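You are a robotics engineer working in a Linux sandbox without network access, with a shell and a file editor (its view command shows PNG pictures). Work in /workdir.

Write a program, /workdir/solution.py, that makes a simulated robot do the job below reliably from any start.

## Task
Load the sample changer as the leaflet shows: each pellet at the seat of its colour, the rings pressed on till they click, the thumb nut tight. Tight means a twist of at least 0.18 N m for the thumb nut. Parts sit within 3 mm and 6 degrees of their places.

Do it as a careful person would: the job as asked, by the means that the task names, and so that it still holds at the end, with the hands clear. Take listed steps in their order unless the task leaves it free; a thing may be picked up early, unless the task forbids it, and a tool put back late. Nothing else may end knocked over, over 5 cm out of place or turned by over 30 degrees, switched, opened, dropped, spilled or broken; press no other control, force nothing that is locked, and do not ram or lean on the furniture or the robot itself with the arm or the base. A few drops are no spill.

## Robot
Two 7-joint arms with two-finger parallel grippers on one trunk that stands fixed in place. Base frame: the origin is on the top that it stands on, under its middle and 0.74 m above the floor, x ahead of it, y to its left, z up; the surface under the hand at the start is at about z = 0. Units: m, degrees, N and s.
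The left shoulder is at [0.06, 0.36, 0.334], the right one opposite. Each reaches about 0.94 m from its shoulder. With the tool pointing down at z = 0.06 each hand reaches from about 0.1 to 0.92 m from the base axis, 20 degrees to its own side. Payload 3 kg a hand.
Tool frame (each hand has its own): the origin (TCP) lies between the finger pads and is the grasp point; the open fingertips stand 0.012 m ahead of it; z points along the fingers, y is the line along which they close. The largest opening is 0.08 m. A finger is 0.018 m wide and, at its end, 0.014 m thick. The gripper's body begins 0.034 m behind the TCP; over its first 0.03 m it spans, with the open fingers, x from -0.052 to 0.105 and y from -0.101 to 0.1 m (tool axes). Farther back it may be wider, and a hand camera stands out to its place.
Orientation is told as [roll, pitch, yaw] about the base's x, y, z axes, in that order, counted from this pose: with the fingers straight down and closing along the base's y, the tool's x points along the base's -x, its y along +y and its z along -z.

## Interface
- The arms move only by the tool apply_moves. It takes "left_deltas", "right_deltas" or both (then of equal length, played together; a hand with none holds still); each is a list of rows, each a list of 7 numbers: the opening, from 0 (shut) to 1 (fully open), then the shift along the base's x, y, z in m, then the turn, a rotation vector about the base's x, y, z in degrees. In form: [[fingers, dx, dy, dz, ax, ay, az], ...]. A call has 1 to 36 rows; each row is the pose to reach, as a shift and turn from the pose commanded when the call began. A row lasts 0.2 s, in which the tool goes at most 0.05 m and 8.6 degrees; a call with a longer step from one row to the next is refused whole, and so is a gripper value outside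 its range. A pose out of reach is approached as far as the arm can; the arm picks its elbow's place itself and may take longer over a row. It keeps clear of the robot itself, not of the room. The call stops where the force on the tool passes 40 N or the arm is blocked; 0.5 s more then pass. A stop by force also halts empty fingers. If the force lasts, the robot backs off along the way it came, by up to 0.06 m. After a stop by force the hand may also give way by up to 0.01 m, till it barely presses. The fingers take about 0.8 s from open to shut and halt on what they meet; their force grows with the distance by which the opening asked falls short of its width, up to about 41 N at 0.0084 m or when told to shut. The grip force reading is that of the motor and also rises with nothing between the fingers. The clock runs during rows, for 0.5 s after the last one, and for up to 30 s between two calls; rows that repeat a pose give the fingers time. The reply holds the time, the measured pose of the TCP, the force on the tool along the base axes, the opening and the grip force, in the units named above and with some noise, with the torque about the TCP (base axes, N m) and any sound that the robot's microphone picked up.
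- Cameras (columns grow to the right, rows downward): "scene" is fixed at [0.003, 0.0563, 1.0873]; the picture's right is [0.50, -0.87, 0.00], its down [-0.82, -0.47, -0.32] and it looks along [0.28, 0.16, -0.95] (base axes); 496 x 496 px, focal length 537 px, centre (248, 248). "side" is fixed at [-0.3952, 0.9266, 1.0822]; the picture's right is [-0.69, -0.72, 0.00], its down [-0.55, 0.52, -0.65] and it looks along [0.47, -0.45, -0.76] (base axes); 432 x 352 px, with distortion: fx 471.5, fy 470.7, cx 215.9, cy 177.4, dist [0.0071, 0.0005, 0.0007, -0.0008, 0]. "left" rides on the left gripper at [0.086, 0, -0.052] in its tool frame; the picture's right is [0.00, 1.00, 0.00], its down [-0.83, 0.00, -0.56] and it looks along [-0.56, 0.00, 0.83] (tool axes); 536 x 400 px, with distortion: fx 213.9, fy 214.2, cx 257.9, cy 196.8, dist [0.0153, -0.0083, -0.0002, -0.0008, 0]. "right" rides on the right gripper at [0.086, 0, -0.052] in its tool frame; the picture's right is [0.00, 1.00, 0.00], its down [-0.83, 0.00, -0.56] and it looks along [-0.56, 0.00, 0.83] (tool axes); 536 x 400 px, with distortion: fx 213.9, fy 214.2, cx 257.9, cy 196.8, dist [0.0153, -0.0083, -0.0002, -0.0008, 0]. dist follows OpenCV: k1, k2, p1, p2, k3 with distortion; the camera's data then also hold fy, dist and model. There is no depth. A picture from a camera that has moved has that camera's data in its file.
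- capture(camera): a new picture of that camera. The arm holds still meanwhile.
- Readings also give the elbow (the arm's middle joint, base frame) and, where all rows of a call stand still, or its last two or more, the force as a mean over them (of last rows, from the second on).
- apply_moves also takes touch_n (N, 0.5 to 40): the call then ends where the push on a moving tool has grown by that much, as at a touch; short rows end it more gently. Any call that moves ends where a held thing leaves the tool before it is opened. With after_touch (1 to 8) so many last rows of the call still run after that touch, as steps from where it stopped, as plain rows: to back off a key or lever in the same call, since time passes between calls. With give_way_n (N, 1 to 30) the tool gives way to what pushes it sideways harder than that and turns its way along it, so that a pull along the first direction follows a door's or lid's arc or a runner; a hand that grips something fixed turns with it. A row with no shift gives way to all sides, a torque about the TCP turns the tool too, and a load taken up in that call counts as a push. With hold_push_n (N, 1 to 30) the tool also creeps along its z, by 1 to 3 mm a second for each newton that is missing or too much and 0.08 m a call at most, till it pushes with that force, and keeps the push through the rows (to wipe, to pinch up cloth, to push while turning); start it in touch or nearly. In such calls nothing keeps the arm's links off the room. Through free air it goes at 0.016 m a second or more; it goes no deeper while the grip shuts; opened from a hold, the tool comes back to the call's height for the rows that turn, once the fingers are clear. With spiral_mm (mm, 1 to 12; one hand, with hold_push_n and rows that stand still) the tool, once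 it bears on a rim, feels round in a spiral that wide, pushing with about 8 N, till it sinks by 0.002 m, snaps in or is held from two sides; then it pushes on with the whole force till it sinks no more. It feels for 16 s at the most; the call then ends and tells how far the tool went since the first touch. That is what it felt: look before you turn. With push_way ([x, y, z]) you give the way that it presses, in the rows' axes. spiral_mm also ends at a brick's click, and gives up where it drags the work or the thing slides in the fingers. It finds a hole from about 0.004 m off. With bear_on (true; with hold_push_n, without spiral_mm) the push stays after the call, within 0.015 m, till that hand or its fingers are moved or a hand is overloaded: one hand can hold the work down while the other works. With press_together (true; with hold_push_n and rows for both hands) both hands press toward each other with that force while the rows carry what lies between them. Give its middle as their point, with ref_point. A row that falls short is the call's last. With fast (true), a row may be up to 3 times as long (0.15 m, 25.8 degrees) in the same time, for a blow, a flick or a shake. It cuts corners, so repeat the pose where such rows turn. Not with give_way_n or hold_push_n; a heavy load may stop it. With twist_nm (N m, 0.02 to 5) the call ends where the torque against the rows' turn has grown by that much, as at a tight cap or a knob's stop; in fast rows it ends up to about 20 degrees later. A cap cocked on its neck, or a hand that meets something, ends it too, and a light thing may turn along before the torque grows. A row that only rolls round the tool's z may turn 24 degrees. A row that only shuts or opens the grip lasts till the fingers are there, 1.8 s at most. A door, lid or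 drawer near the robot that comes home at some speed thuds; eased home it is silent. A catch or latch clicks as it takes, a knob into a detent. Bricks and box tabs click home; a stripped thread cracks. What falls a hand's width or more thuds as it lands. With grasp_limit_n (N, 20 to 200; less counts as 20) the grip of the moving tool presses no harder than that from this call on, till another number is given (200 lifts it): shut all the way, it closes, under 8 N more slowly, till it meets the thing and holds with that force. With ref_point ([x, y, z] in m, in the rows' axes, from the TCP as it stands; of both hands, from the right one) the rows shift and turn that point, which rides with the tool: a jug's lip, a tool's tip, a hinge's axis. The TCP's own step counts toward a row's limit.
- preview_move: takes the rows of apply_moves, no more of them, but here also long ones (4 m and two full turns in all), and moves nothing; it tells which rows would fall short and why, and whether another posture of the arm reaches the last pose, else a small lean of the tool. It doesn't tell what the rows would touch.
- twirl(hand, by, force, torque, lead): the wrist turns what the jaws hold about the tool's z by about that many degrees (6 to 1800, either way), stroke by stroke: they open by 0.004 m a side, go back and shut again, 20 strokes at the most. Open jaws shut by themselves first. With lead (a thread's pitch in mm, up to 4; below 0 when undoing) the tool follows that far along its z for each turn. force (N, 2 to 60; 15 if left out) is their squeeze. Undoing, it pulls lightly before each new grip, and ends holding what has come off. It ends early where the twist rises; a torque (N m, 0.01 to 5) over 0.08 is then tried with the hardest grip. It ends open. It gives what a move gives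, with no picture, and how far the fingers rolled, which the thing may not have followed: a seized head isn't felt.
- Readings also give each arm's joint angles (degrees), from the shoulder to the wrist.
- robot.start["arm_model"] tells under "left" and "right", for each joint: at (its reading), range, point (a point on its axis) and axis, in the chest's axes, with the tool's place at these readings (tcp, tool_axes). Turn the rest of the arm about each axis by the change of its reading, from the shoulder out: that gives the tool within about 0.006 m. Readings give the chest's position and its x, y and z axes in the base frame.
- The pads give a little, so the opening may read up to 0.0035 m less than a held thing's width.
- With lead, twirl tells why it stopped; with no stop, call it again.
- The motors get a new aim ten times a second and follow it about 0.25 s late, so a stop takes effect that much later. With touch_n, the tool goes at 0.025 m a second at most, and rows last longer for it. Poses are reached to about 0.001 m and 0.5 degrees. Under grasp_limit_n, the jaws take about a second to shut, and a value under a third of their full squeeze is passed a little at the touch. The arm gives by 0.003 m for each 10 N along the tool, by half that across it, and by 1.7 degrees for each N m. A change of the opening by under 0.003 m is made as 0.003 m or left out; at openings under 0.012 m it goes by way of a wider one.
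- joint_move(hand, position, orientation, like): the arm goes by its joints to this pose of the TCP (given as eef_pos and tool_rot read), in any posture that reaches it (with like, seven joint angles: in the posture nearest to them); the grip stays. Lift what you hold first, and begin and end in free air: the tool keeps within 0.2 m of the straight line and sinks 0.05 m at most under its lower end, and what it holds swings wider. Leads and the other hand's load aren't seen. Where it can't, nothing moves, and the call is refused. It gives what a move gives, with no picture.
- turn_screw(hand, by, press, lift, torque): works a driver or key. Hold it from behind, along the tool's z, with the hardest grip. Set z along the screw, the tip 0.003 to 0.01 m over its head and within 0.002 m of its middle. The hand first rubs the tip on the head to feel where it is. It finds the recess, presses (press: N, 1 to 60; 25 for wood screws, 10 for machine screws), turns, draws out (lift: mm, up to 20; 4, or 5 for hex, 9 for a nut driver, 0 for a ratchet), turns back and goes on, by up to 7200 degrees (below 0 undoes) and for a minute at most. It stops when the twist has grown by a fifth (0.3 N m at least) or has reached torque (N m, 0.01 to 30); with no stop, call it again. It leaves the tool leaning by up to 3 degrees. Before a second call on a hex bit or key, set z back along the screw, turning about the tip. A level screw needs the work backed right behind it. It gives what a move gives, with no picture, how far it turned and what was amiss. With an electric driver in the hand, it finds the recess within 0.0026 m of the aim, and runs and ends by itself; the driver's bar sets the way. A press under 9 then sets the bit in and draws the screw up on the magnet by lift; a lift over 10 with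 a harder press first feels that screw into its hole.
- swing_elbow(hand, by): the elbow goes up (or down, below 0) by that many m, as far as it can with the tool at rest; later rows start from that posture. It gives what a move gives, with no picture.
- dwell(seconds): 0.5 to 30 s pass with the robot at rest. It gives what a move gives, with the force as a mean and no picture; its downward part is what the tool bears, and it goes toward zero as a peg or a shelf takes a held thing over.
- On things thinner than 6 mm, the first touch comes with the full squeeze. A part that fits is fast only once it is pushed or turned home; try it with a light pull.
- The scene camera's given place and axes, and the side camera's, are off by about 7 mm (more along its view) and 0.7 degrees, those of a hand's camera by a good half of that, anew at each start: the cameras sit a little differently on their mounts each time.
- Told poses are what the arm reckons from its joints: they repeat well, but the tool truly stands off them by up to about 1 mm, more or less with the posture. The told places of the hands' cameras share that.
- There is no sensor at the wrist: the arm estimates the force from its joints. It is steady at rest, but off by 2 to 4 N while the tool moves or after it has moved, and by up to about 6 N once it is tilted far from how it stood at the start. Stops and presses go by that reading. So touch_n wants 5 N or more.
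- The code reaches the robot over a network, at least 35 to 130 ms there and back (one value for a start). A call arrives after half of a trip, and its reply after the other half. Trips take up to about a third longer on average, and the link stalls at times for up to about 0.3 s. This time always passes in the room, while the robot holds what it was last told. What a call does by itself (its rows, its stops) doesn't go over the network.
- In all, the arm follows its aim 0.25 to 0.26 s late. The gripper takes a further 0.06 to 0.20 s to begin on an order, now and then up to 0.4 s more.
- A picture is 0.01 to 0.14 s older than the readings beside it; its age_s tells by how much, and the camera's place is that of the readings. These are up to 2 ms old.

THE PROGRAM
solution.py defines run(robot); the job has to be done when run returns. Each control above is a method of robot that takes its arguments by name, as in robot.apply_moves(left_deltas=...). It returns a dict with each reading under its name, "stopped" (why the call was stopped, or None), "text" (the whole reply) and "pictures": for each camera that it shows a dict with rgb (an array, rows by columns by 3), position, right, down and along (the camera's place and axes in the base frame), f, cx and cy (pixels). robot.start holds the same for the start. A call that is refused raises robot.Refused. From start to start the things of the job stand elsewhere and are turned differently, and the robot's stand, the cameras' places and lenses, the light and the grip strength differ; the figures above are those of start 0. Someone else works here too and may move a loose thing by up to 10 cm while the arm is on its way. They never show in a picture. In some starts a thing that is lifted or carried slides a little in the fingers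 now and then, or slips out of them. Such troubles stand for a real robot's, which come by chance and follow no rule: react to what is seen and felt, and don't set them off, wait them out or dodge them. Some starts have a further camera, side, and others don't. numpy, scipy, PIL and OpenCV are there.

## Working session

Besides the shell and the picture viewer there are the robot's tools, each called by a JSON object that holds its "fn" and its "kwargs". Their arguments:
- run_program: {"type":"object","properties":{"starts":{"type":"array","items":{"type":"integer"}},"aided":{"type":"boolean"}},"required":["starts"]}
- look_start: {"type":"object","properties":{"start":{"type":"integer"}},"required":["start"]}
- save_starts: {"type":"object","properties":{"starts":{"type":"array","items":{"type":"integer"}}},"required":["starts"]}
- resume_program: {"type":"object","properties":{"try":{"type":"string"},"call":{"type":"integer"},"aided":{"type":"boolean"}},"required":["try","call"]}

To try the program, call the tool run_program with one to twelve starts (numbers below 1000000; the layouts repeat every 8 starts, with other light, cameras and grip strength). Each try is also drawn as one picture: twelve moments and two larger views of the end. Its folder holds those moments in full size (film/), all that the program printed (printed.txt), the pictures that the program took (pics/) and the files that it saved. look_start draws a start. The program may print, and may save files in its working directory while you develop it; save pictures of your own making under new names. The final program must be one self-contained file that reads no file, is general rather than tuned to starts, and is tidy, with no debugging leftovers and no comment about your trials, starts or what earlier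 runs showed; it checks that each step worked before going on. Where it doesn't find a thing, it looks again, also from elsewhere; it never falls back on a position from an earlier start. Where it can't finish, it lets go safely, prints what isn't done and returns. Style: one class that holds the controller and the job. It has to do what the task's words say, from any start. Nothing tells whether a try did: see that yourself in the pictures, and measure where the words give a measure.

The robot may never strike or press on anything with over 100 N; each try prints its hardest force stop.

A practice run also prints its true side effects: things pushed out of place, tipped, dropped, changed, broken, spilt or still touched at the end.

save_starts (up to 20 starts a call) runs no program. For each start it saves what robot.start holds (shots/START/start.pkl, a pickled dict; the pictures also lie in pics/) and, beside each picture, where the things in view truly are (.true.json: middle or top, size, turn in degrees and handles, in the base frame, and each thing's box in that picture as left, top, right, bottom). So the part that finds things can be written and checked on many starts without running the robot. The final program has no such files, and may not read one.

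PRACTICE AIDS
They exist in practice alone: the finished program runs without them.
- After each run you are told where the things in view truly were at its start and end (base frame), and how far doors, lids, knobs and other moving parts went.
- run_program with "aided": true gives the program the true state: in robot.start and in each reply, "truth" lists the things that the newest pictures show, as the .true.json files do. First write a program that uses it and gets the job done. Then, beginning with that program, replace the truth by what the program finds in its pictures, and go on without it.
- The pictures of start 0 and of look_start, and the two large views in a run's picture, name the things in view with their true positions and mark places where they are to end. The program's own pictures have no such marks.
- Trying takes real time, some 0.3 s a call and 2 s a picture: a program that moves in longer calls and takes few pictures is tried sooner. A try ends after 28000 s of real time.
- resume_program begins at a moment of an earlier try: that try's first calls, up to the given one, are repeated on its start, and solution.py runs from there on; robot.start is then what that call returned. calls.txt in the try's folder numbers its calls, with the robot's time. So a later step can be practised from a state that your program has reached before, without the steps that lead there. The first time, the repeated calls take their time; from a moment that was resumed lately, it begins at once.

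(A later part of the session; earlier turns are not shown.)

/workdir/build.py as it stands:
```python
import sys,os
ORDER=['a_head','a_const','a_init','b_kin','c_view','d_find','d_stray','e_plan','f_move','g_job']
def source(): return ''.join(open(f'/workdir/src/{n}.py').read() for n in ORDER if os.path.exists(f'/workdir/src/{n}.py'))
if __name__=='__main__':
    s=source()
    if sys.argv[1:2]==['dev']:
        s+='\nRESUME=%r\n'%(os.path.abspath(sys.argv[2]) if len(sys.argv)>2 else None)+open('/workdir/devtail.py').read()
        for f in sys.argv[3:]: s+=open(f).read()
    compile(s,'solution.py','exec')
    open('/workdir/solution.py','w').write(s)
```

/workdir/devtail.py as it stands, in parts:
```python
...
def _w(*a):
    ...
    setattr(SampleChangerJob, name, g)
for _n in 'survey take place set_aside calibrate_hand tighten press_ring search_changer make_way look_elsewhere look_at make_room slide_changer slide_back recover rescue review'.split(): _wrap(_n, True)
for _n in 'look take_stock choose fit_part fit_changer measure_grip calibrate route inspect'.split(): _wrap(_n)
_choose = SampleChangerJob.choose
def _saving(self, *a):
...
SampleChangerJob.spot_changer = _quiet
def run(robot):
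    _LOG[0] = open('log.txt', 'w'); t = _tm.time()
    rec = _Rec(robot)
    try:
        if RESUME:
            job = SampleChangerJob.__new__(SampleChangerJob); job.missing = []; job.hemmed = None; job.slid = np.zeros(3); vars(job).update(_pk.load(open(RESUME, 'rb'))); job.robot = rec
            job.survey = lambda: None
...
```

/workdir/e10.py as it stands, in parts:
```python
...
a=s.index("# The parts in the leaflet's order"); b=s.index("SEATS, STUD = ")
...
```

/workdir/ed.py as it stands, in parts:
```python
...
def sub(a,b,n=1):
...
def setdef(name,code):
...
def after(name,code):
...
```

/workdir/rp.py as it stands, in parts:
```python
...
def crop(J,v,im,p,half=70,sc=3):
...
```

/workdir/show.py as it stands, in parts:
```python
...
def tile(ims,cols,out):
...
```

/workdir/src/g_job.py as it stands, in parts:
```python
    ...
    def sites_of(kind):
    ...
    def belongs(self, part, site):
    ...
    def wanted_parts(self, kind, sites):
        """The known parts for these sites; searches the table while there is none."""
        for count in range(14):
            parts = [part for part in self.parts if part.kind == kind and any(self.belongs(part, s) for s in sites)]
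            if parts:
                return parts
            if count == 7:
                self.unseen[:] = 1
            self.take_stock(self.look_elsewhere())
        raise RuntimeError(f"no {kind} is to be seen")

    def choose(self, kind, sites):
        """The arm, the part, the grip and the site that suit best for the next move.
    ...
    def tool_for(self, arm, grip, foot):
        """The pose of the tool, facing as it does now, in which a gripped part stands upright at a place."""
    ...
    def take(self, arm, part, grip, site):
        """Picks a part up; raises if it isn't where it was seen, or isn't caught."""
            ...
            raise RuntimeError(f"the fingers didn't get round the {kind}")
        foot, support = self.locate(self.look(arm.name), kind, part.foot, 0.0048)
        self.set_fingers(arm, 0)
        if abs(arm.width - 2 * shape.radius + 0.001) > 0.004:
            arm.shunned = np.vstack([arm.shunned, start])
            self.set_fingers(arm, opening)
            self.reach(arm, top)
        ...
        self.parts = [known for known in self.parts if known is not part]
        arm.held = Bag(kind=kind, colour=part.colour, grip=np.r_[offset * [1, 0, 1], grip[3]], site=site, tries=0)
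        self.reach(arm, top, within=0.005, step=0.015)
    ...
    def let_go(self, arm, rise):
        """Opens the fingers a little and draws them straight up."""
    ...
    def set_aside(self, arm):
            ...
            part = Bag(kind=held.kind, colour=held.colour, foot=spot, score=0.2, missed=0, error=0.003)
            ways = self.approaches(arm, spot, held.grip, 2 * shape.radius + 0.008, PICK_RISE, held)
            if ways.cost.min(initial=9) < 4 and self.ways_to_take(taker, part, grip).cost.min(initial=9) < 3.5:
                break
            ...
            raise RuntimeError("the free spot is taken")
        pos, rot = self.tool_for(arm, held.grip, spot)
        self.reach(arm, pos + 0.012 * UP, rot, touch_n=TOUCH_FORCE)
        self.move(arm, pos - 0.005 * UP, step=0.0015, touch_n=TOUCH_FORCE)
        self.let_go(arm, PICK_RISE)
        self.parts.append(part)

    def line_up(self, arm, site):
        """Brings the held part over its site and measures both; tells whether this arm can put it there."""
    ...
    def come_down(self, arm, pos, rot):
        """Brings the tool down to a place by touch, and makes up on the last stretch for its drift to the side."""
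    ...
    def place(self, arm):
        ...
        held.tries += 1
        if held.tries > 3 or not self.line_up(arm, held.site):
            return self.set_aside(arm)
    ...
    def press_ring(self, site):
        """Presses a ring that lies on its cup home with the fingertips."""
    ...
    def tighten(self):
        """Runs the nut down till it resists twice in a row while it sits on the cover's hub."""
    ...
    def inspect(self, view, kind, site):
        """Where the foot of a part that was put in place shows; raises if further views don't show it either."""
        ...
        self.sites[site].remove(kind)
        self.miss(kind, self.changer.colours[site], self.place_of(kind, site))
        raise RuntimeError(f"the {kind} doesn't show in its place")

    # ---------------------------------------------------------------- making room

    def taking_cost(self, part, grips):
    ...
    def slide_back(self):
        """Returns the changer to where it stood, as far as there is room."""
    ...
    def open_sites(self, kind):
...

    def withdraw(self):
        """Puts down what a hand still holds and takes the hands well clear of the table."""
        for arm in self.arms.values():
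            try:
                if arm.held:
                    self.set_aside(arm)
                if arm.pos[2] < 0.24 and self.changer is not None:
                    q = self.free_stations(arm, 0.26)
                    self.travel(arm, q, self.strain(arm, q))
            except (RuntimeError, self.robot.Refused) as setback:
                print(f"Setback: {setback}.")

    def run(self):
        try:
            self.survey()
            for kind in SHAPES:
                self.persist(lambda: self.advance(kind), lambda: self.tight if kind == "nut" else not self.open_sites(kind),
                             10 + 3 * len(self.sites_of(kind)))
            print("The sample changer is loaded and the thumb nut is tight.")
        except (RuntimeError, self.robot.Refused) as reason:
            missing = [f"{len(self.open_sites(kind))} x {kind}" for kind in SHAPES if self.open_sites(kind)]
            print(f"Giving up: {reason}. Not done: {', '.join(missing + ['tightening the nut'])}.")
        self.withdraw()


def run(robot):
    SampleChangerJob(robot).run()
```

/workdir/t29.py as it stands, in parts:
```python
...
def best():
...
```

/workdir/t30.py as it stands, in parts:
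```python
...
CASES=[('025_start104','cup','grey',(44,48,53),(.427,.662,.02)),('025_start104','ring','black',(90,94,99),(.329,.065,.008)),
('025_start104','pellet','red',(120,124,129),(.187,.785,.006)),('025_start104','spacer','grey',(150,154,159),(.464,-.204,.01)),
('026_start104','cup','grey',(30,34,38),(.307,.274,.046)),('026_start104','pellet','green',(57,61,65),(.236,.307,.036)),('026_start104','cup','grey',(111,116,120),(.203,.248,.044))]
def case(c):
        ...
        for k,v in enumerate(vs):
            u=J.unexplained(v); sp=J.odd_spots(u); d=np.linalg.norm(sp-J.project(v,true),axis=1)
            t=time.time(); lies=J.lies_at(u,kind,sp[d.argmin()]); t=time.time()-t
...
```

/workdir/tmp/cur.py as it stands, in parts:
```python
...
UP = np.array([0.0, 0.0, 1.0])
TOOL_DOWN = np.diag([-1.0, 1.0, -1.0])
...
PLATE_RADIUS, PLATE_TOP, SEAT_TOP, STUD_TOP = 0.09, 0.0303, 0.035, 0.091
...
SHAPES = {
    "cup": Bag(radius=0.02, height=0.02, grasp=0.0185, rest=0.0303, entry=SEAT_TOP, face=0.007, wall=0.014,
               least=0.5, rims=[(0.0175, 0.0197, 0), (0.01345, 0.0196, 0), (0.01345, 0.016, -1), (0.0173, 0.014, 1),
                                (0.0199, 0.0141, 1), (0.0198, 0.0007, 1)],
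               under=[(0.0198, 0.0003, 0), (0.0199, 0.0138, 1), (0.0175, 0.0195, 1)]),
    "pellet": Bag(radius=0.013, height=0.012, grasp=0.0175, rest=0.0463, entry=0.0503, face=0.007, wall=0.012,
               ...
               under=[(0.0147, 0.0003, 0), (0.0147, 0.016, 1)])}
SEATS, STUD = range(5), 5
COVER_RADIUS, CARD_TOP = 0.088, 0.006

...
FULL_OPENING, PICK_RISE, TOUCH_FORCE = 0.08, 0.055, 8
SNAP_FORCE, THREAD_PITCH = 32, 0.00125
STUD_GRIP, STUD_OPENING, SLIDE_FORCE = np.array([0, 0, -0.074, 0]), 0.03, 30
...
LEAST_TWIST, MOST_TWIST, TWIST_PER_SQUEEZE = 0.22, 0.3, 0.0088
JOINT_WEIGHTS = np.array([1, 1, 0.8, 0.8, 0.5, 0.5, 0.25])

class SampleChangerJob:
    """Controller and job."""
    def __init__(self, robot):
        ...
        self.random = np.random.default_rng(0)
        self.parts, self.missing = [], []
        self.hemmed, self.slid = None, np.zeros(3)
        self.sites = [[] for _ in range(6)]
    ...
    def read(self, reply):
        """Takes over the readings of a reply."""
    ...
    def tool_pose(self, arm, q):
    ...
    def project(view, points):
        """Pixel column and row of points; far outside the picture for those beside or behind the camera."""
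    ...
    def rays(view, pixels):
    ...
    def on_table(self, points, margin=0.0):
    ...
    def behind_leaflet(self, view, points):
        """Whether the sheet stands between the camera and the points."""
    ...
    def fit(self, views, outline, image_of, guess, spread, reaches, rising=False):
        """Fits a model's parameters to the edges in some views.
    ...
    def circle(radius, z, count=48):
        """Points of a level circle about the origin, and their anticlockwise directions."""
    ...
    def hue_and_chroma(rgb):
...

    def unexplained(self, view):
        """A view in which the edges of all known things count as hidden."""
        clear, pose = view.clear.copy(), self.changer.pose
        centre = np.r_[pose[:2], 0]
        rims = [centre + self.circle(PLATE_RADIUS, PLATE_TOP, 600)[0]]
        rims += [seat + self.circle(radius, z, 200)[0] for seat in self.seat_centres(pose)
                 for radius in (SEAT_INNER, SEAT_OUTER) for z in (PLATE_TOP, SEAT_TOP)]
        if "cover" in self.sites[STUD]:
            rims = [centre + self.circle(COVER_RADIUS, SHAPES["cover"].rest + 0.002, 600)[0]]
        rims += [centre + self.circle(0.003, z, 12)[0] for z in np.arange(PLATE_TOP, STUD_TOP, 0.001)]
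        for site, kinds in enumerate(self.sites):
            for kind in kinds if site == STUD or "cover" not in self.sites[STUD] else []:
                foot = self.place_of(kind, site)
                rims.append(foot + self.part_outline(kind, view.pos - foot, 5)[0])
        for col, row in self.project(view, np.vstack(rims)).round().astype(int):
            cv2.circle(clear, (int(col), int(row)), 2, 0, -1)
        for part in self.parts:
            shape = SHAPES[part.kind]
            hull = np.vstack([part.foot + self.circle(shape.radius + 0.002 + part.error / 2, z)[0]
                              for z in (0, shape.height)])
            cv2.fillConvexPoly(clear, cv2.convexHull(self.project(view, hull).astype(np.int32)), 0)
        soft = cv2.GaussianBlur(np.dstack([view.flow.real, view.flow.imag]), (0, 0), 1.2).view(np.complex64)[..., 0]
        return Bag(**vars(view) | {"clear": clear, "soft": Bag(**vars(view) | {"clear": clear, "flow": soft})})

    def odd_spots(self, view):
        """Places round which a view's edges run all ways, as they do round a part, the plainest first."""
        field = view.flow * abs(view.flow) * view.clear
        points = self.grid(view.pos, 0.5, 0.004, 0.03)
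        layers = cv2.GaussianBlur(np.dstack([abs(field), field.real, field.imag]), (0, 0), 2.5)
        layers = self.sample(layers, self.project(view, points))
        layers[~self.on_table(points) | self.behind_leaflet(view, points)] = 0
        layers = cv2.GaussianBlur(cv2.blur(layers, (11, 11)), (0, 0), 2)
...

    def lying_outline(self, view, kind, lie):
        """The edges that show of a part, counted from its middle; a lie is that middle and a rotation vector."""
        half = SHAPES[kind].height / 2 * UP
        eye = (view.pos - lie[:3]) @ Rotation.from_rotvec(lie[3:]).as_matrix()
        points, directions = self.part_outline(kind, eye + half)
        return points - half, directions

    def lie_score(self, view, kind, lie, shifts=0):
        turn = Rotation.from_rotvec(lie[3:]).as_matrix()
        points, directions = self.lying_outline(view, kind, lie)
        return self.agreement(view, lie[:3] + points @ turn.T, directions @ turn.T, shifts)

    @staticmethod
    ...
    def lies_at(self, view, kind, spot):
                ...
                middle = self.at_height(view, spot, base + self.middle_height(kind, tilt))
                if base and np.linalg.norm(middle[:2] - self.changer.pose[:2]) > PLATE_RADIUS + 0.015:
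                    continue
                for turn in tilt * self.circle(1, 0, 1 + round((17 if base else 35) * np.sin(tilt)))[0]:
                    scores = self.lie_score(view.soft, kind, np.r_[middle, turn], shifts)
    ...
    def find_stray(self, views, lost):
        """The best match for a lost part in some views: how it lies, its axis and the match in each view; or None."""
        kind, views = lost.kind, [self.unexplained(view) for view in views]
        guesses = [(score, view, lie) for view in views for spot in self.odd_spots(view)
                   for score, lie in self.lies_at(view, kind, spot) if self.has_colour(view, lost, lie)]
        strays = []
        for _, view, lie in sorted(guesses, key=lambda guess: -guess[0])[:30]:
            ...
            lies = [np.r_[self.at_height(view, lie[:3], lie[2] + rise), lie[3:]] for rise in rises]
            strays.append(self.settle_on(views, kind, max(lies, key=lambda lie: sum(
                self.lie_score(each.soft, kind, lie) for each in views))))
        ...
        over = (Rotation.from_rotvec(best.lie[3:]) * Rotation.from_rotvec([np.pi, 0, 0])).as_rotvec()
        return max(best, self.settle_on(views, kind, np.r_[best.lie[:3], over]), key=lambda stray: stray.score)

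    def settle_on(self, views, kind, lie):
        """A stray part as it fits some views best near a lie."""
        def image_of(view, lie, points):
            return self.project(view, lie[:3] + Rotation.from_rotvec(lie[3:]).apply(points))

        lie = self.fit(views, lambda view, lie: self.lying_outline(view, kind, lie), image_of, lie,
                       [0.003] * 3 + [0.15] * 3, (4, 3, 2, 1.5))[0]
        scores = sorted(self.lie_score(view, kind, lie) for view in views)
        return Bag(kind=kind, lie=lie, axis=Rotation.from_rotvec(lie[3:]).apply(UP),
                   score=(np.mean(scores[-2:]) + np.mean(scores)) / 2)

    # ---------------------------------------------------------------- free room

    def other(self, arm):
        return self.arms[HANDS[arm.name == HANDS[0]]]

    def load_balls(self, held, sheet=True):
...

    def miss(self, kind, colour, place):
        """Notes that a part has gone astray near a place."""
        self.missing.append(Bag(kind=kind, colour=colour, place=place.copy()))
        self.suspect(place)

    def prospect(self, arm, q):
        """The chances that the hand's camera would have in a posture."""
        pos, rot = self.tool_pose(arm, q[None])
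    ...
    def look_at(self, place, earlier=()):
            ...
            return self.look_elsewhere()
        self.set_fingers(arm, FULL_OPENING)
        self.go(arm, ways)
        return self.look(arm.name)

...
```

View /workdir/tmp/a.png

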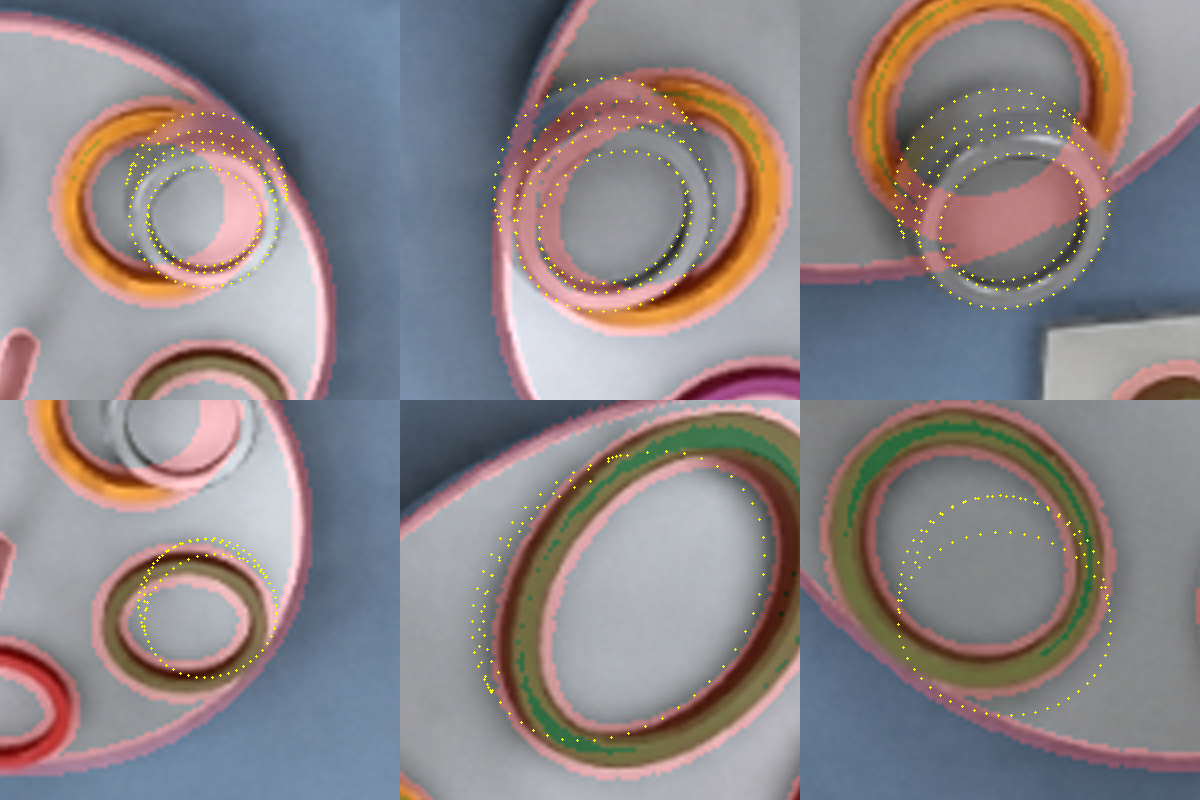

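```bash
cd /workdir; cat > e12.py <<'E'
from ed import *
setdef('unexplained','''
    def unexplained(self, view):
        """A view in which the edges of all known things count as hidden, with a blurred twin for coarse searches."""
        def strokes(rims, width):
            mask = np.zeros(view.clear.shape, np.uint8)
            for col, row in self.project(view, np.vstack(rims)).round().astype(int):
                cv2.circle(mask, (int(col), int(row)), width, 1, -1)
            return mask

        centre, covered = np.r_[self.changer.pose[:2], 0], "cover" in self.sites[STUD]
        rims = [centre + self.circle(PLATE_RADIUS, PLATE_TOP, 600)[0]]
        rims += [centre + self.circle(0.003, z, 12)[0] for z in np.arange(PLATE_TOP, STUD_TOP, 0.001)]
        rims += [centre + self.circle(COVER_RADIUS, SHAPES["cover"].rest + 0.002, 600)[0]] * covered
        for site, kinds in enumerate(self.sites):
            for kind in kinds:
                foot = self.place_of(kind, site)
                rims.append(foot + self.part_outline(kind, view.pos - foot, 5)[0])
        seats = [seat + self.circle(radius, z, 200)[0] for seat in self.seat_centres(self.changer.pose)
                 for radius in (SEAT_INNER, SEAT_OUTER) for z in (PLATE_TOP, SEAT_TOP)]
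        coloured = maximum_filter(self.hue_and_chroma(view.smooth)[1] > 0.3, 7)
        known = strokes(rims, 2) | (strokes(seats, 3) & coloured)
        for part in self.parts:
            shape = SHAPES[part.kind]
            hull = np.vstack([part.foot + self.circle(shape.radius + 0.002 + part.error / 2, z)[0]
                              for z in (0, shape.height)])
            cv2.fillConvexPoly(known, cv2.convexHull(self.project(view, hull).astype(np.int32)), 1)
        view = Bag(**vars(view) | {"clear": view.clear * (1 - known)})
        soft = cv2.GaussianBlur(np.dstack([view.flow.real, view.flow.imag]), (0, 0), 1.2)
        view.soft = Bag(**vars(view) | {"flow": soft.view(np.complex64)[..., 0]})
        return view
''')
sub('''                if base and np.linalg.norm(middle[:2] - self.changer.pose[:2]) > PLATE_RADIUS + 0.015:
                    continue
''','''                beyond = np.linalg.norm(middle[:2] - self.changer.pose[:2]) - PLATE_RADIUS
                if beyond > 0.015 if base else beyond < -0.005:
                    continue
''')
setdef('settle_on','''
    def settle_on(self, views, kind, lie):
        """A stray part as it fits some views best near a lie; it scores less where nothing would bear it."""
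        def image_of(view, lie, points):
            return self.project(view, lie[:3] + Rotation.from_rotvec(lie[3:]).apply(points))

        lie, support, _ = self.fit(views, lambda view, lie: self.lying_outline(view, kind, lie), image_of, lie,
                                   [0.003] * 3 + [0.15] * 3, (4, 3, 2, 1.5))
        axis = Rotation.from_rotvec(lie[3:]).apply(UP)
        base = lie[2] - self.middle_height(kind, np.arccos(axis[2].clip(-1, 1)))
        beyond = np.linalg.norm(lie[:2] - self.changer.pose[:2]) - PLATE_RADIUS
        amiss = max(PLATE_TOP * (beyond < -0.015) - base, (base - CARD_TOP) * (beyond > 0.02), 0.002) - 0.002
        scores = sorted(self.lie_score(view, kind, lie) for view in views)
        return Bag(kind=kind, lie=lie, axis=axis, base=base,
                   score=(np.mean(scores[-2:]) + np.mean(scores) + support) / 3 - 30 * amiss)
''')
E
python e12.py; cat > t31.py <<'E'
from t30 import *
def draw(J,v,s,im,sc):
    P=s.lie[:3]+Rotation.from_rotvec(s.lie[3:]).apply(J.lying_outline(v,s.kind,s.lie)[0])
    for p in J.project(v,P): cv2.circle(im,tuple(((p+.5)*sc-.5).round().astype(int)),1,(255,255,0),-1)
if __name__=='__main__':
  for c in CASES:
    J,vs=case(c); kind,true=c[1],np.array(c[4]); lost=Bag(kind=kind,colour=c[2]); o=[]
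    for sel in ([0,1,2],[0,1],[0]):
        s=J.find_stray([vs[k] for k in sel],lost)
        o.append(s and '%.2f %s %s'%(s.score,np.round((s.lie[:3]-true)*1e3).astype(int),np.round(s.axis,2)))
    print(kind,c[3][0],*o,sep=' | ')
    # absent kinds
    o=[]
    for k,col in (('cup','grey'),('ring','black'),('spacer','grey'),('nut','black'),('pellet','blue')):
        if k!=kind:
            s=J.find_stray(vs,Bag(kind=k,colour=col)); o.append(k+(s and ' %.2f(%d)'%(s.score,np.linalg.norm(s.lie[:3]-true)*1e3) or ' -'))
    print('    absent:',*o)
E
python t31.py
```

```text
cup | 44 | 0.50 [0 0 0] [0.76 0.65 0.  ] | 0.49 [ 0 -2 -1] [ 0.76  0.64 -0.1 ] | 0.59 [  69 -101    0] [-0.14 -0.99  0.08]
    absent: ring 0.48(88) spacer 0.59(88) nut 0.53(138) pellet -
ring | 90 | 0.87 [0 0 0] [ 0.    0.01 -1.  ] | 0.87 [0 0 0] [ 0.    0.01 -1.  ] | 0.83 [0 0 0] [ 0.    0.01 -1.  ]
    absent: cup 0.42(129) spacer 0.43(189) nut 0.54(6) pellet -
pellet | 120 | 0.99 [0 0 0] [ 0.01 -0.    1.  ] | 0.99 [0 0 0] [-0.03 -0.01 -1.  ] | 0.99 [ 0  1 -1] [0.04 0.05 1.  ]
    absent: cup 0.44(0) ring 0.31(3) spacer 0.43(8) nut 0.60(4)
spacer | 150 | 0.82 [0 1 1] [-0.83 -0.55 -0.01] | 0.83 [0 1 1] [-0.83 -0.55  0.  ] | 0.83 [0 1 0] [0.84 0.55 0.04]
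    absent: cup 0.47(7) ring 0.63(301) nut 0.50(300) pellet -
cup | 30 | 0.64 [ 0  0 -1] [-0.03  0.    1.  ] | 0.61 [0 1 1] [ 0.09 -0.18  0.98] | 0.66 [-1 -4 -1] [0.02 0.3  0.95]
    absent: ring 0.38(17) spacer 0.57(98) nut 0.30(22) pellet -
pellet | 57 | 0.81 [0 0 1] [ 0.02 -0.    1.  ] | 0.76 [ 0  0 -1] [-0.   -0.02  1.  ] | 0.69 [-3 -1  8] [-0.7   0.44  0.56]
    absent: cup 0.70(79) ring 0.34(21) spacer 0.43(81) nut 0.46(9)
cup | 111 | 0.73 [103  26   2] [0. 0. 1.] | 0.74 [103  26   2] [0.01 0.01 1.  ] | 0.74 [104  27  -1] [-0.01  0.    1.  ]
    absent: ring 0.43(108) spacer 0.46(109) nut 0.44(68) pellet -
```

```bash
cd /workdir; cat > t33.py <<'E'
from t31 import *
ims=[]
for ci,k,col in ((0,'spacer','grey'),(0,'nut','black'),(4,'spacer','grey'),(1,'cup','grey')):
    c=CASES[ci];J,vs=case(c); us=[J.unexplained(v) for v in vs]
    s=J.find_stray(vs,Bag(kind=k,colour=col))
    print(s.score,[round(float(J.lie_score(u,k,s.lie)),2) for u in us],s.lie,s.axis)
    for u in us:
        im=up(u8(u),3).copy(); draw(J,u,s,im,3); 
        try: ims.append(cv2.resize(crop(J,u,im,s.lie[:3],45,3),(270,270)))
        except Exception: ims.append(np.zeros((270,270,3),np.uint8))
tile(ims,6,'tmp/a.png')
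E
rm -f tmp/a.png; python t33.py
```

```text
0.588023130740586 [0.64, 0.25, 0.75] [ 0.3995  0.5779  0.0107 -1.6887  0.1652  0.1329] [ 0.0087  0.9923 -0.1239]
0.5308499553816892 [0.5, 0.7, 0.0] [ 0.4832  0.5361  0.0139 -0.0056  1.4355  0.0057] [0.9908 0.0073 0.1348]
0.565624813525856 [0.77, 0.7, 0.09] [ 0.3804  0.3276  0.0091  0.1527 -1.634  -0.1355] [-0.9976 -0.0046 -0.0686]
0.42265671793361315 [0.66, 0.33, 0.0] [0.2421 0.1562 0.0389 2.2852 0.0311 0.063 ] [ 0.0559 -0.7538 -0.6547]
```

View /workdir/tmp/a.png

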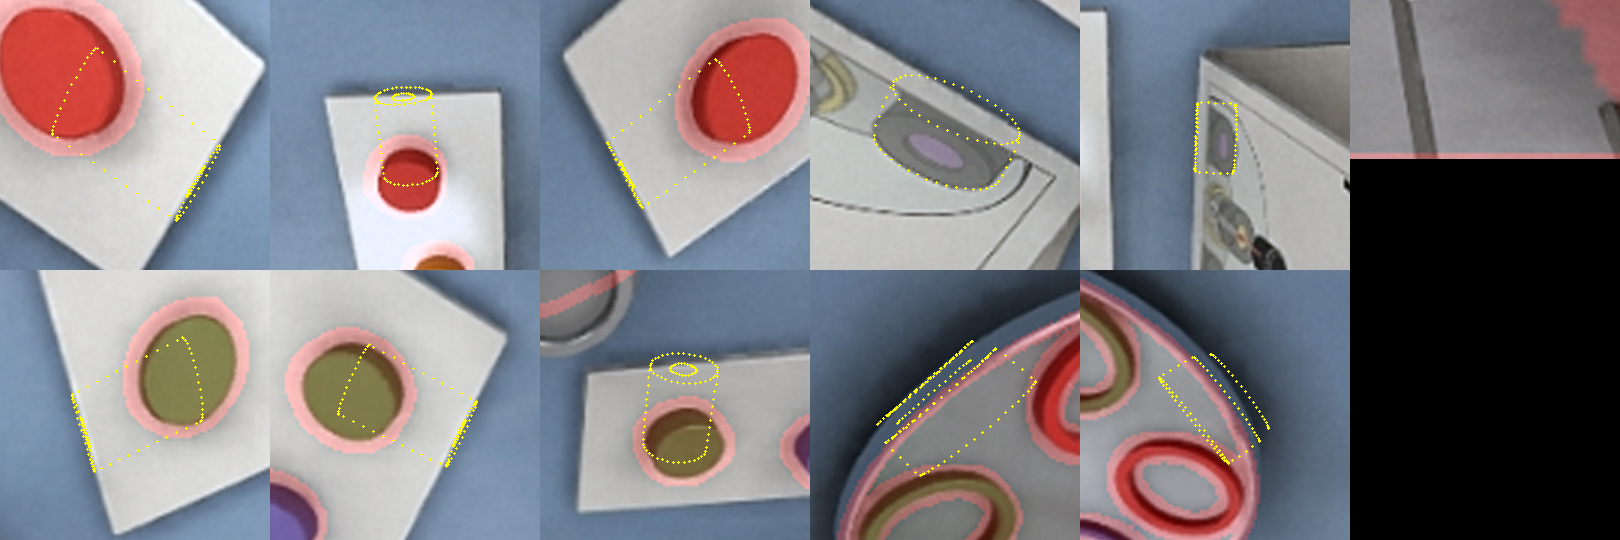

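```bash
cd /workdir; cat > e13.py <<'E'
from ed import *
setdef('lying_outline','''
    def lying_outline(self, view, kind, lie):
        """The edges that show of a part, counted from its middle; a lie is that middle and a rotation vector.

        The points are spread evenly in the picture, so that a rim which is seen edge on counts only once.
        """
        half, turn = SHAPES[kind].height / 2 * UP, Rotation.from_rotvec(lie[3:]).as_matrix()
        points, directions = self.part_outline(kind, (view.pos - lie[:3]) @ turn + half, 2)
        cells = (self.project(view, lie[:3] + (points - half) @ turn.T) / 3).round()
        keep = np.unique(cells @ [1, 1000], return_index=True)[1]
        return points[keep] - half, directions[keep]
''')
sub('''        view = Bag(**vars(view) | {"clear": view.clear * (1 - known)})
''','''        pixels = np.stack(np.meshgrid(np.arange(known.shape[1]), np.arange(known.shape[0])), -1)
        known |= self.behind_leaflet(view, view.pos + self.rays(view, pixels)).reshape(known.shape)
        view = Bag(**vars(view) | {"clear": view.clear * (1 - known)})
''')
sub("layers[~self.on_table(points) | self.behind_leaflet(view, points)] = 0","layers[~self.on_table(points)] = 0")
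E
python e13.py; python ed.py behind_leaflet | tail -4; python t31.py
```

```text
        eye, local = ((p - self.leaflet.foot) @ self.leaflet.axes for p in (view.pos, points))
        front_eye, front = (p @ [-height, 0, depth] - 0.003 for p in (eye, local))
        cross = eye + (local - eye) * (front_eye / (front_eye - front + 1e-12))[..., None]
        return (front_eye * front < 0) & (abs(cross[..., 1]) < width / 2 + 0.012) & (cross[..., 2] < height + 0.02)
cup | 44 | 0.54 [0 0 0] [ 0.76  0.65 -0.01] | 0.50 [ 1 -1 -1] [ 0.79  0.62 -0.  ] | 0.68 [-18 -71  -1] [ 0.01  1.   -0.06]
    absent: ring 0.20(63) spacer 0.41(85) nut 0.17(257) pellet -
ring | 90 | 0.84 [0 0 0] [ 0.  0. -1.] | 0.80 [0 0 0] [-0.    0.02 -1.  ] | 0.86 [0 0 0] [ 0.01  0.01 -1.  ]
    absent: cup 0.26(434) spacer 0.34(444) nut 0.55(6) pellet -
pellet | 120 | 0.99 [0 0 0] [0.01 0.01 1.  ] | 0.99 [0 0 0] [0.03 0.01 1.  ] | 0.99 [ 0  1 -1] [0.03 0.04 1.  ]
    absent: cup 0.48(2) ring 0.31(6) spacer 0.34(170) nut 0.57(5)
spacer | 150 | 0.92 [0 0 1] [0.82 0.57 0.01] | 0.90 [-1  0  1] [ 0.83  0.56 -0.01] | 0.88 [0 1 1] [0.83 0.56 0.05]
    absent: cup 0.51(8) ring 0.71(301) nut 0.50(299) pellet -
cup | 30 | 0.48 [-2  2 -2] [ 0.23 -0.13  0.96] | 0.54 [-2  2 -2] [ 0.23 -0.13  0.96] | 0.60 [-1 -2 -5] [-0.04  0.04  1.  ]
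    absent: ring 0.16(199) spacer 0.43(5) nut 0.21(266) pellet -
pellet | 57 | 0.71 [0 0 1] [ 0.17 -0.11 -0.98] | 0.50 [-11  24 -29] [-0.03  0.05  1.  ] | 0.16 [  40 -128  -23] [ 0.34  0.94 -0.  ]
    absent: cup 0.28(53) ring 0.24(15) spacer 0.31(7) nut 0.48(12)
cup | 111 | 0.49 [-1  0  0] [-0.22  0.17 -0.96] | 0.54 [-1  0  0] [-0.22  0.17 -0.96] | 0.53 [2 1 6] [-0.55  0.07 -0.83]
    absent: ring 0.28(68) spacer 0.25(60) nut 0.32(249) pellet 0.14(32)
```

```bash
cd /workdir; cat > e14.py <<'E'
from ed import *
sub('''        return (front_eye * front < 0) & (abs(cross[..., 1]) < width / 2 + 0.012) & (cross[..., 2] < height + 0.02)''',
'''        within = (abs(cross[..., 1]) < width / 2 + 0.012) & (abs(cross[..., 2] - height / 2) < height / 2 + 0.02)
        return (front_eye * front < 0) & within''')
E
python e14.py; python t31.py
```

```text
cup | 44 | 0.54 [0 0 0] [ 0.76  0.65 -0.01] | 0.50 [ 1 -1 -1] [ 0.79  0.62 -0.  ] | 0.47 [-53 -87   0] [ 1.   -0.01  0.01]
    absent: ring 0.21(64) spacer 0.46(96) nut 0.38(88) pellet -
ring | 90 | 0.87 [0 0 0] [ 0.01  0.01 -1.  ] | 0.87 [0 0 0] [ 0.    0.01 -1.  ] | 0.87 [0 0 0] [ 0.01  0.01 -1.  ]
    absent: cup 0.39(9) spacer 0.34(444) nut 0.52(7) pellet -
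pellet | 120 | 0.99 [0 0 0] [0.01 0.01 1.  ] | 0.99 [0 0 0] [0.03 0.01 1.  ] | 0.99 [ 0  1 -1] [0.03 0.04 1.  ]
    absent: cup 0.48(2) ring 0.31(6) spacer 0.34(170) nut 0.57(5)
spacer | 150 | 0.92 [0 0 1] [0.82 0.57 0.01] | 0.90 [-1  0  1] [ 0.83  0.56 -0.01] | 0.88 [0 1 1] [0.83 0.56 0.05]
    absent: cup 0.51(8) ring 0.71(301) nut 0.50(299) pellet -
cup | 30 | 0.66 [ 0  0 -1] [-0.02  0.01  1.  ] | 0.62 [0 0 0] [-0.02 -0.01  1.  ] | 0.64 [ 2 -1  1] [0.05 0.32 0.95]
    absent: ring 0.18(41) spacer 0.49(12) nut 0.22(31) pellet -
pellet | 57 | 0.81 [0 0 1] [ 0.03 -0.01  1.  ] | 0.74 [0 0 0] [-0.   -0.02  1.  ] | 0.68 [-3 -1  8] [-0.46  0.65  0.6 ]
    absent: cup 0.73(78) ring 0.33(23) spacer 0.46(80) nut 0.49(2)
cup | 111 | 0.74 [105  27   0] [-0.01 -0.    1.  ] | 0.74 [104  27   0] [ 0.01 -0.02  1.  ] | 0.72 [104  27  -7] [-0.05 -0.05  1.  ]
    absent: ring 0.43(109) spacer 0.55(110) nut 0.47(68) pellet -
```

```bash
cd /workdir; cat > t34.py <<'E'
import glob,re,collections,numpy as np
S=collections.defaultdict(list)
for f in sorted(glob.glob('runs/*/log.txt')):
    L=open(f).read().split('\n')
    for i,l in enumerate(L):
        if re.search(r'apply [lr] n1 g0.00',l):
            k=i-1;b=[]
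            while k>0 and L[k].startswith(' = fit_part'): b.append(L[k]);k-=1
            if b and 'dwell' in L[k]:
                kind=re.search(r'\), (\w+)\) ->',b[0]).group(1)
                S[kind].append((max(float(re.search(r', ([-\d.e]+)\) cpu',x).group(1)) for x in b),f[5:8]))
for k,v in S.items(): print(k,len(v),sorted(v)[:6],np.median([x for x,_ in v]))
E
python t34.py; python ed.py rolled postures attitude | grep -A2 "def "
```

```text
    def rolled(self, arm, q, step=12):
        """Each posture with the last joint at angles all over its range."""
        rolls = np.arange(arm.low[6] + 0.12, arm.high[6] - 0.11, np.radians(step))
--
    def postures(self, arm, pos, rot, spacing=0.25):
        """Postures for a pose of the tool, spaced along the swing of the elbow; the last joint may be out of range."""
        q7 = np.radians(np.arange(-180, 180, 0.5))
--
    def attitude(self, yaw, pitch=0.0):
        """Tool axes with the camera looking toward yaw; a positive pitch leans it to look more steeply."""
        return self.turn("z", yaw) @ self.turn("y", pitch) @ TOOL_DOWN
```

```bash
cd /workdir; grep -n -m2 -B5 "n1 g0.00" runs/019_start104/log.txt | cut -c1-140 | head -6
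```

```text
129-   #73 t122 r1.8 apply l n1 g0.67 d[  0.4  -1.6 -27.1] {'touch_n': 8} -> [337.2 641.4  46.7] [  -0.1   -0.1 -108.7] F[-0.1 -0.1  1.6] w0
130-   #74 t125 r2.6 apply l n10 g0.67 d[  0.1   0.1 -28.4] {'touch_n': 8} -> [338.1 642.1  18.3] [   0.    -0.1 -108.7] F[ 1.  -0.9  0.8] w
131- = fit_part ((view76), cup) -> ([ 0.337   0.6417 -0.0003], 0.4849) cpu0.0
132- = fit_part ((view76), cup) -> ([ 0.3356  0.6439 -0.0005], 0.203) cpu0.0
133- = fit_part ((view76), cup) -> ([ 0.3392  0.6424 -0.0007], 0.1918) cpu0.0
134:   #77 t128 r2.8 apply l n1 g0.00 d[0. 0. 0.]  -> [338.  642.   18.3] [  -0.1   -0.1 -108.7] F[ 1.  -1.   1.1] w0.0387  
```

```bash
cd /workdir; sed -i "s/if b and 'dwell' in L\[k\]:/if b:/" t34.py; python t34.py
```

```text
cup 100 [(0.3452, '015'), (0.3624, '014'), (0.3695, '015'), (0.3759, '015'), (0.3829, '014'), (0.3924, '015')] 0.51115
pellet 95 [(0.1333, '019'), (0.822, '025'), (0.9333, '015'), (0.9333, '019'), (0.9333, '019'), (0.9556, '019')] 1.0
ring 95 [(0.5139, '019'), (0.5448, '015'), (0.5919, '015'), (0.6074, '011'), (0.6166, '019'), (0.6192, '019')] 0.8203
spacer 14 [(0.5567, '024'), (0.6083, '019'), (0.6515, '019'), (0.6528, '019'), (0.6567, '021'), (0.6591, '025')] 0.6804
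cover 14 [(0.5251, '019'), (0.611, '019'), (0.6146, '014'), (0.617, '024'), (0.6354, '019'), (0.6446, '021')] 0.66785
nut 20 [(0.4172, '019'), (0.6136, '019'), (0.6206, '024'), (0.6389, '019'), (0.6601, '019'), (0.6777, '019')] 0.72505
```

```bash
cd /workdir; cat > e15.py <<'E'
from ed import *
sub('''        self.parts, self.missing = [], []
''','''        self.parts, self.missing, self.disturbed = [], [], False
''')
sub('''SNAP_FORCE, THREAD_PITCH''','''# How far a held part may lean in the hand and still be stood upright, and the least height of the TCP for that.
LEANS, LOWEST_TCP = np.radians([-54, 29]), 0.0185
SNAP_FORCE, THREAD_PITCH''')
setdef('miss','''
    def miss(self, kind, colour, place):
        """Notes that a part has gone astray near a place."""
        self.missing.append(Bag(kind=kind, colour=colour, place=place.copy(), duds=np.zeros((0, 3))))
        self.disturbed |= np.linalg.norm(place[:2] - self.changer.pose[:2]) < PLATE_RADIUS + 0.04
        self.suspect(place)
''')
sub('''        self.set_fingers(arm, FULL_OPENING)
        self.go(arm, ways)
        return self.look(arm.name)''','''        if not arm.held:
            self.set_fingers(arm, FULL_OPENING)
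        self.go(arm, ways)
        return self.look(arm.name)''')
sub('''                   for score, lie in self.lies_at(view, kind, spot) if self.has_colour(view, lost, lie)]''',
'''                   for score, lie in self.lies_at(view, kind, spot)
                   if self.has_colour(view, lost, lie) and (cdist([lie[:3]], lost.duds) > 0.025).all()]''')
sub('''        """The best match for a lost part in some views: how it lies, its axis and the match in each view; or None."""''',
'''        """The best match for a lost part in some views, or None if none is good enough."""''')
sub('''        return max(best, self.settle_on(views, kind, np.r_[best.lie[:3], over]), key=lambda stray: stray.score)
''','''        best = max(best, self.settle_on(views, kind, np.r_[best.lie[:3], over]), key=lambda stray: stray.score)
        return best if best.score > 0.85 * SHAPES[kind].least else None
''')
sub('''        axis = Rotation.from_rotvec(lie[3:]).apply(UP)
        base = lie[2] - self.middle_height(kind, np.arccos(axis[2].clip(-1, 1)))
''','''        axis = Rotation.from_rotvec(lie[3:]).apply(UP)
        if kind in EITHER_WAY_UP and axis[2] < 0:
            axis = -axis
        tilt = np.arccos(axis[2].clip(-1, 1))
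        base = lie[2] - self.middle_height(kind, tilt)
''')
sub("return Bag(kind=kind, lie=lie, axis=axis, base=base,","return Bag(kind=kind, lie=lie, axis=axis, tilt=tilt, base=base,")
sub("SEATS, STUD = range(5), 5\n","EITHER_WAY_UP = (\"pellet\", \"spacer\")\nSEATS, STUD = range(5), 5\n")
# --- taking
sub('''        foot, support = self.locate(self.look(arm.name), kind, part.foot, 0.0048)
        self.set_fingers(arm, 0)
        if abs(arm.width - 2 * shape.radius + 0.001) > 0.004:
''','''        foot, support = self.locate(self.look(arm.name), kind, part.foot, 0.0048)
        if support > 0.25:
            self.set_fingers(arm, 0)
        if abs(arm.width - 2 * shape.radius + 0.001) > 0.004:
''')
sub('''grip=np.r_[offset * [1, 0, 1], grip[3]], site=site, tries=0)''','''grip=np.r_[offset * [1, 0, 1], grip[3]], site=site, tries=0,
                       stray=False)''')
sub('''        if held.tries > 3 or not self.line_up(arm, held.site):''','''        if held.stray or held.tries > 3 or not self.line_up(arm, held.site):''')
sub('''            ways = self.approaches(arm, spot, held.grip, 2 * shape.radius + 0.008, PICK_RISE, held)
''','''            ways = self.approaches(arm, spot, self.footing(held), 2 * shape.radius + 0.008, PICK_RISE, held)
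''')
sub('''        pos, rot = self.tool_for(arm, held.grip, spot)
        self.reach(arm, pos + 0.012 * UP, rot, touch_n=TOUCH_FORCE)
        self.move(arm, pos - 0.005 * UP, step=0.0015, touch_n=TOUCH_FORCE)
        self.let_go(arm, PICK_RISE)
        self.parts.append(part)
''','''        pos, rot = self.tool_for(arm, self.footing(held), spot)
        self.reach(arm, pos + 0.012 * UP, rot, touch_n=TOUCH_FORCE)
        self.move(arm, pos - 0.005 * UP, step=0.0015, touch_n=TOUCH_FORCE)
        self.let_go(arm, PICK_RISE)
        if held.stray:
            self.miss(held.kind, held.colour, spot)
        else:
            self.parts.append(part)
''')
after('let_go','''
    def footing(self, held):
        """The grip by which a held part is set on the table: as upright as the hand can, with the fingers clear."""
        lean = np.clip(held.grip[3], *LEANS) if held.stray else held.grip[3]
        up = self.turn("y", lean) @ UP
        middle = self.held_points(held.grip, SHAPES[held.kind].height / 2 * UP[None])[0]
        height = max(self.middle_height(held.kind, abs(held.grip[3] - lean)), LOWEST_TCP - 0.002 + middle @ up)
        return np.r_[middle - height * up, lean]
''')
sub('''        for count in range(14):
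            parts = [part for part in self.parts if part.kind == kind and any(self.belongs(part, s) for s in sites)]
            if parts:
                return parts
            if count == 7:
                self.unseen[:] = 1
            self.take_stock(self.look_elsewhere())
        raise RuntimeError(f"no {kind} is to be seen")
''','''        for count in range(12):
            parts = [part for part in self.parts if part.kind == kind and any(self.belongs(part, s) for s in sites)]
            if parts:
                return parts
            if count == 6:
                self.unseen[:] = 1
            self.take_stock(self.look_elsewhere())
        self.miss(kind, self.colour_at(kind, sites[0]), self.place_of(kind, STUD))
        self.unseen[:] = 1
        raise RuntimeError(f"no {kind} is to be seen standing on the table")
''')
after('belongs','''
    def colour_at(self, kind, site):
        return self.changer.colours[site] if kind == "pellet" else None
''')
sub("self.miss(kind, self.changer.colours[site], self.place_of(kind, site))","self.miss(kind, self.colour_at(kind, site), self.place_of(kind, site))")
sub('''    # ---------------------------------------------------------------- making room
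''','''    # ---------------------------------------------------------------- getting a lost part back

    def track_down(self, lost):
        """How a lost part lies, and the views that show it: looks closely where it was lost, then all over."""
        place, views = lost.place, []
        for _ in range(16):
            view = self.look_elsewhere() if place is None else self.look_at(place, views)
            self.follow_changer(view)
            self.unseen *= 1 - self.chances(view)
            views.append(view)
            stray = self.find_stray(views, lost) if place is None or len(views) > 1 else None
            if stray and (place is None or np.linalg.norm(stray.lie[:2] - place[:2]) > 0.05):
                place, views = stray.lie[:3], views[-1:] * (place is not None)
            elif stray and (len(views) == 3 or stray.score > SHAPES[lost.kind].least + 0.15):
                return stray, views
            elif place is None or len(views) == 3:
                if place is not None and place is not lost.place:
                    lost.duds = np.vstack([lost.duds, place])
                place, views = None, []
        self.missing.remove(lost)
        raise RuntimeError(f"the lost {lost.kind} isn't to be seen")

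    def recover(self):
        """Deals with a lost part as it lies: in a place of its own, upright on the table, or any other way."""
        lost = self.missing[0]
        kind, (stray, views) = lost.kind, self.track_down(lost)
        sites = [site for site in self.open_sites(kind) if self.belongs(lost, site)]
        foot = stray.lie[:3] - SHAPES[kind].height / 2 * stray.axis
        if stray.tilt < 0.25 and foot[2] < CARD_TOP + 0.003:
            self.parts.append(Bag(kind=kind, colour=lost.colour, foot=foot, score=0.2, missed=0, error=0.001))
            return self.missing.remove(lost)
        for site in sites if stray.tilt < 0.12 else []:
            miss = foot - self.place_of(kind, site)
            if np.linalg.norm(miss[:2]) < 0.0025 and miss[2] < {"ring": 0.006, "nut": 0.011}.get(kind, 0.002):
                self.missing.remove(lost)
                self.sites[site].append(kind)
                self.inspect(views[-1], kind, site)
                return self.press_ring(site) if kind == "ring" else None
        self.rescue(lost, stray, views, (sites or self.sites_of(kind))[0])

    def stray_grasp(self, stray, axis):
        """Where the TCP is to be to take a stray part whose top is to be toward an axis."""
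        shape = SHAPES[stray.kind]
        point = stray.lie[:3] + axis * (shape.grasp - shape.height / 2) * (axis[2] > -0.4)
        return np.r_[point[:2], max(point[2], stray.base + LOWEST_TCP)]

    def ways_to_stray(self, arm, stray, axis, opening):
        """The approaches with the jaws square to a stray part's axis; cheap where it can then be stood upright."""
        found = []
        for lean in (LEANS[0], -0.7, -0.35, 0.0, 0.27, LEANS[1]):
            ways = self.approaches(arm, self.stray_grasp(stray, axis), np.r_[0, 0, 0, lean], opening, PICK_RISE,
                                   slant=True)
            ahead, askew, up = (axis @ self.tool_pose(arm, ways.bottom)[1] @ TOOL_DOWN).T
            beyond = abs(np.arctan2(ahead, up) - np.arctan2(ahead, up).clip(*LEANS))
            ways.cost += 12 * abs(askew) + 8 * beyond + 2 * abs(lean)
            found.append([each[abs(askew) < 0.26] for each in (ways.top, ways.bottom, ways.cost)])
        top, bottom, cost = map(np.concatenate, zip(*found))
        return Bag(top=top, bottom=bottom, cost=cost)

    def rescue(self, lost, stray, views, site):
        """Picks up a part that lies on the changer or has fallen over."""
        kind, shape = lost.kind, SHAPES[lost.kind]
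        opening = 2 * shape.radius + 0.011
        plans = [(axis, *self.cheapest({name: self.ways_to_stray(arm, stray, axis, opening)
                                        for name, arm in self.arms.items()}))
                 for axis in [stray.axis] + [-stray.axis] * (kind in EITHER_WAY_UP)]
        axis, arm, ways = min(plans, key=lambda plan: plan[2].cost.min(initial=np.inf))
        self.set_fingers(arm, opening)
        self.go(arm, ways)
        top, start, view = arm.pos.copy(), arm.q, self.unexplained(self.look(arm.name))
        stray = self.settle_on([self.unexplained(each) for each in views] + [view], kind, stray.lie)
        axis, lost.place = stray.axis * np.sign(stray.axis @ axis), stray.lie[:3]
        if self.come_down(arm, self.stray_grasp(stray, axis), arm.rot):
            self.set_fingers(arm, 0)
        if abs(arm.width - 2 * shape.radius + 0.001) > 0.004:
            if (self.distances(arm.shunned, start[None]) < 1).any():
                lost.duds = np.vstack([lost.duds, lost.place])
            arm.shunned = np.vstack([arm.shunned, start])
            self.set_fingers(arm, opening)
            self.reach(arm, top)
            raise RuntimeError(f"the stray {kind} wasn't caught")
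        middle, axis = (each @ arm.rot @ TOOL_DOWN * [1, 0, 1] for each in (stray.lie[:3] - arm.pos, axis))
        grip = np.r_[middle - shape.height / 2 * axis / np.linalg.norm(axis), np.arctan2(axis[0], axis[2])]
        self.missing.remove(lost)
        arm.held = Bag(kind=kind, colour=lost.colour, grip=grip, site=site, tries=0, stray=True)
        self.reach(arm, top, within=0.005, step=0.015)

    def review(self):
        """Makes sure that a part which fell near the changer knocked no cup or pellet out of its place."""
        sites = [site for site in SEATS if self.sites[site] and "ring" not in self.sites[site]]
        view = self.look_at(self.changer.pose) if sites else None
        for site in sites:
            self.inspect(view, self.sites[site][-1], site)
        self.disturbed = False

    # ---------------------------------------------------------------- making room
''')
setdef('persist','')
setdef('advance','''
    def advance(self):
        """Takes the next move: first what a setback calls for, then the first open step of the leaflet."""
        if self.changer is None:
            return self.survey()
        for arm in self.arms.values():
            if not arm.calibrated:
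                return self.calibrate_hand(arm)
            if arm.held:
                return self.place(arm)
        if self.missing:
            return self.recover()
        if self.disturbed:
            return self.review()
        if self.slid.any() and not any(part is self.hemmed for part in self.parts):
            return self.slide_back()
        for kind in SHAPES:
            if self.open_sites(kind):
                return self.take(*self.choose(kind, self.open_sites(kind)))
        return self.tighten()

    def attempt(self, action, *arguments):
        """Runs an action and reports a setback instead of raising it."""
        try:
            action(*arguments)
        except (RuntimeError, ValueError, self.robot.Refused) as setback:
            print(f"Setback: {setback}.")

    def lay_down(self, arm):
        """Lowers a held part where it is till it touches something, and lets go of it."""
        top = arm.pos[2]
        self.move(arm, np.r_[arm.pos[:2], LOWEST_TCP - 0.005], step=0.01, touch_n=TOUCH_FORCE)
        self.let_go(arm, top - arm.pos[2])

    def stand_clear(self, arm):
        q = self.free_stations(arm, 0.26)
        if not self.travel(arm, q, self.strain(arm, q)):
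            self.move(arm, arm.pos + 0.05 * UP, touch_n=TOUCH_FORCE)
''')
setdef('withdraw','''
    def withdraw(self):
        """Puts down what a hand still holds and takes the hands well clear of the table."""
        for arm in self.arms.values():
            for action in (self.set_aside, self.set_aside, self.lay_down):
                if arm.held:
                    self.attempt(action, arm)
            if arm.pos[2] < 0.24 and self.changer is not None:
                self.attempt(self.stand_clear, arm)
''')
f='src/g_job.py'; s=open(f).read(); a=s.index("    def run(self):"); b=s.index("\n\ndef run(robot):")
s=s[:a]+'''    def run(self):
        """Works on till the nut is tight, or till too many moves in a row have put no further part in place."""
        most = fruitless = 0
        while not self.tight and fruitless < PATIENCE:
            self.attempt(self.advance)
            placed = sum(map(len, self.sites))
            most, fruitless = max(most, placed), 0 if placed > most else fruitless + 1
        if self.slid.any() and not any(arm.held for arm in self.arms.values()):
            self.attempt(self.slide_back)
        self.withdraw()
        if self.tight:
            print("The sample changer is loaded and the thumb nut is tight.")
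        else:
            undone = [f"{len(self.open_sites(kind))} x {kind}" for kind in SHAPES if self.open_sites(kind)]
            print(f"Giving up. Not done: {', '.join(undone + ['tightening the nut'])}.")
'''+s[b:]
open(f,'w').write(s)
sub("JOINT_WEIGHTS = ","PATIENCE = 30\nJOINT_WEIGHTS = ")
sub('''        for arm in self.arms.values():
            self.calibrate_hand(arm)
        for _ in range(3):
            if all(sum(part.kind == kind for part in self.parts) >= len(self.sites_of(kind)) for kind in SHAPES):
                break
            self.take_stock(self.look_elsewhere())
''','''        for arm in self.arms.values():
            self.attempt(self.calibrate_hand, arm)
        for _ in range(3):
            if all(sum(part.kind == kind for part in self.parts) >= len(self.sites_of(kind)) for kind in SHAPES):
                break
            self.take_stock(self.look_elsewhere())
''')
s=open('devtail.py').read()
s=s.replace("job.missing = []; job.hemmed","job.missing = []; job.disturbed = False; job.hemmed").replace("recover rescue review","recover rescue review lay_down").replace("calibrate route inspect","calibrate route inspect find_stray")
s=s.replace("_choose = Sample","""_attempt = SampleChangerJob.attempt
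def _att(self, action, *a):
    def act(*a):
        try: action(*a)
        except ValueError: _w(_tb.format_exc()); raise
    return _attempt(self, act, *a)
SampleChangerJob.attempt = _att
_choose = Sample""")
open('devtail.py','w').write(s)
E
python e15.py; python build.py dev; grep -n "missing.remove" src/*.py | wc -l
```

```text
4
```

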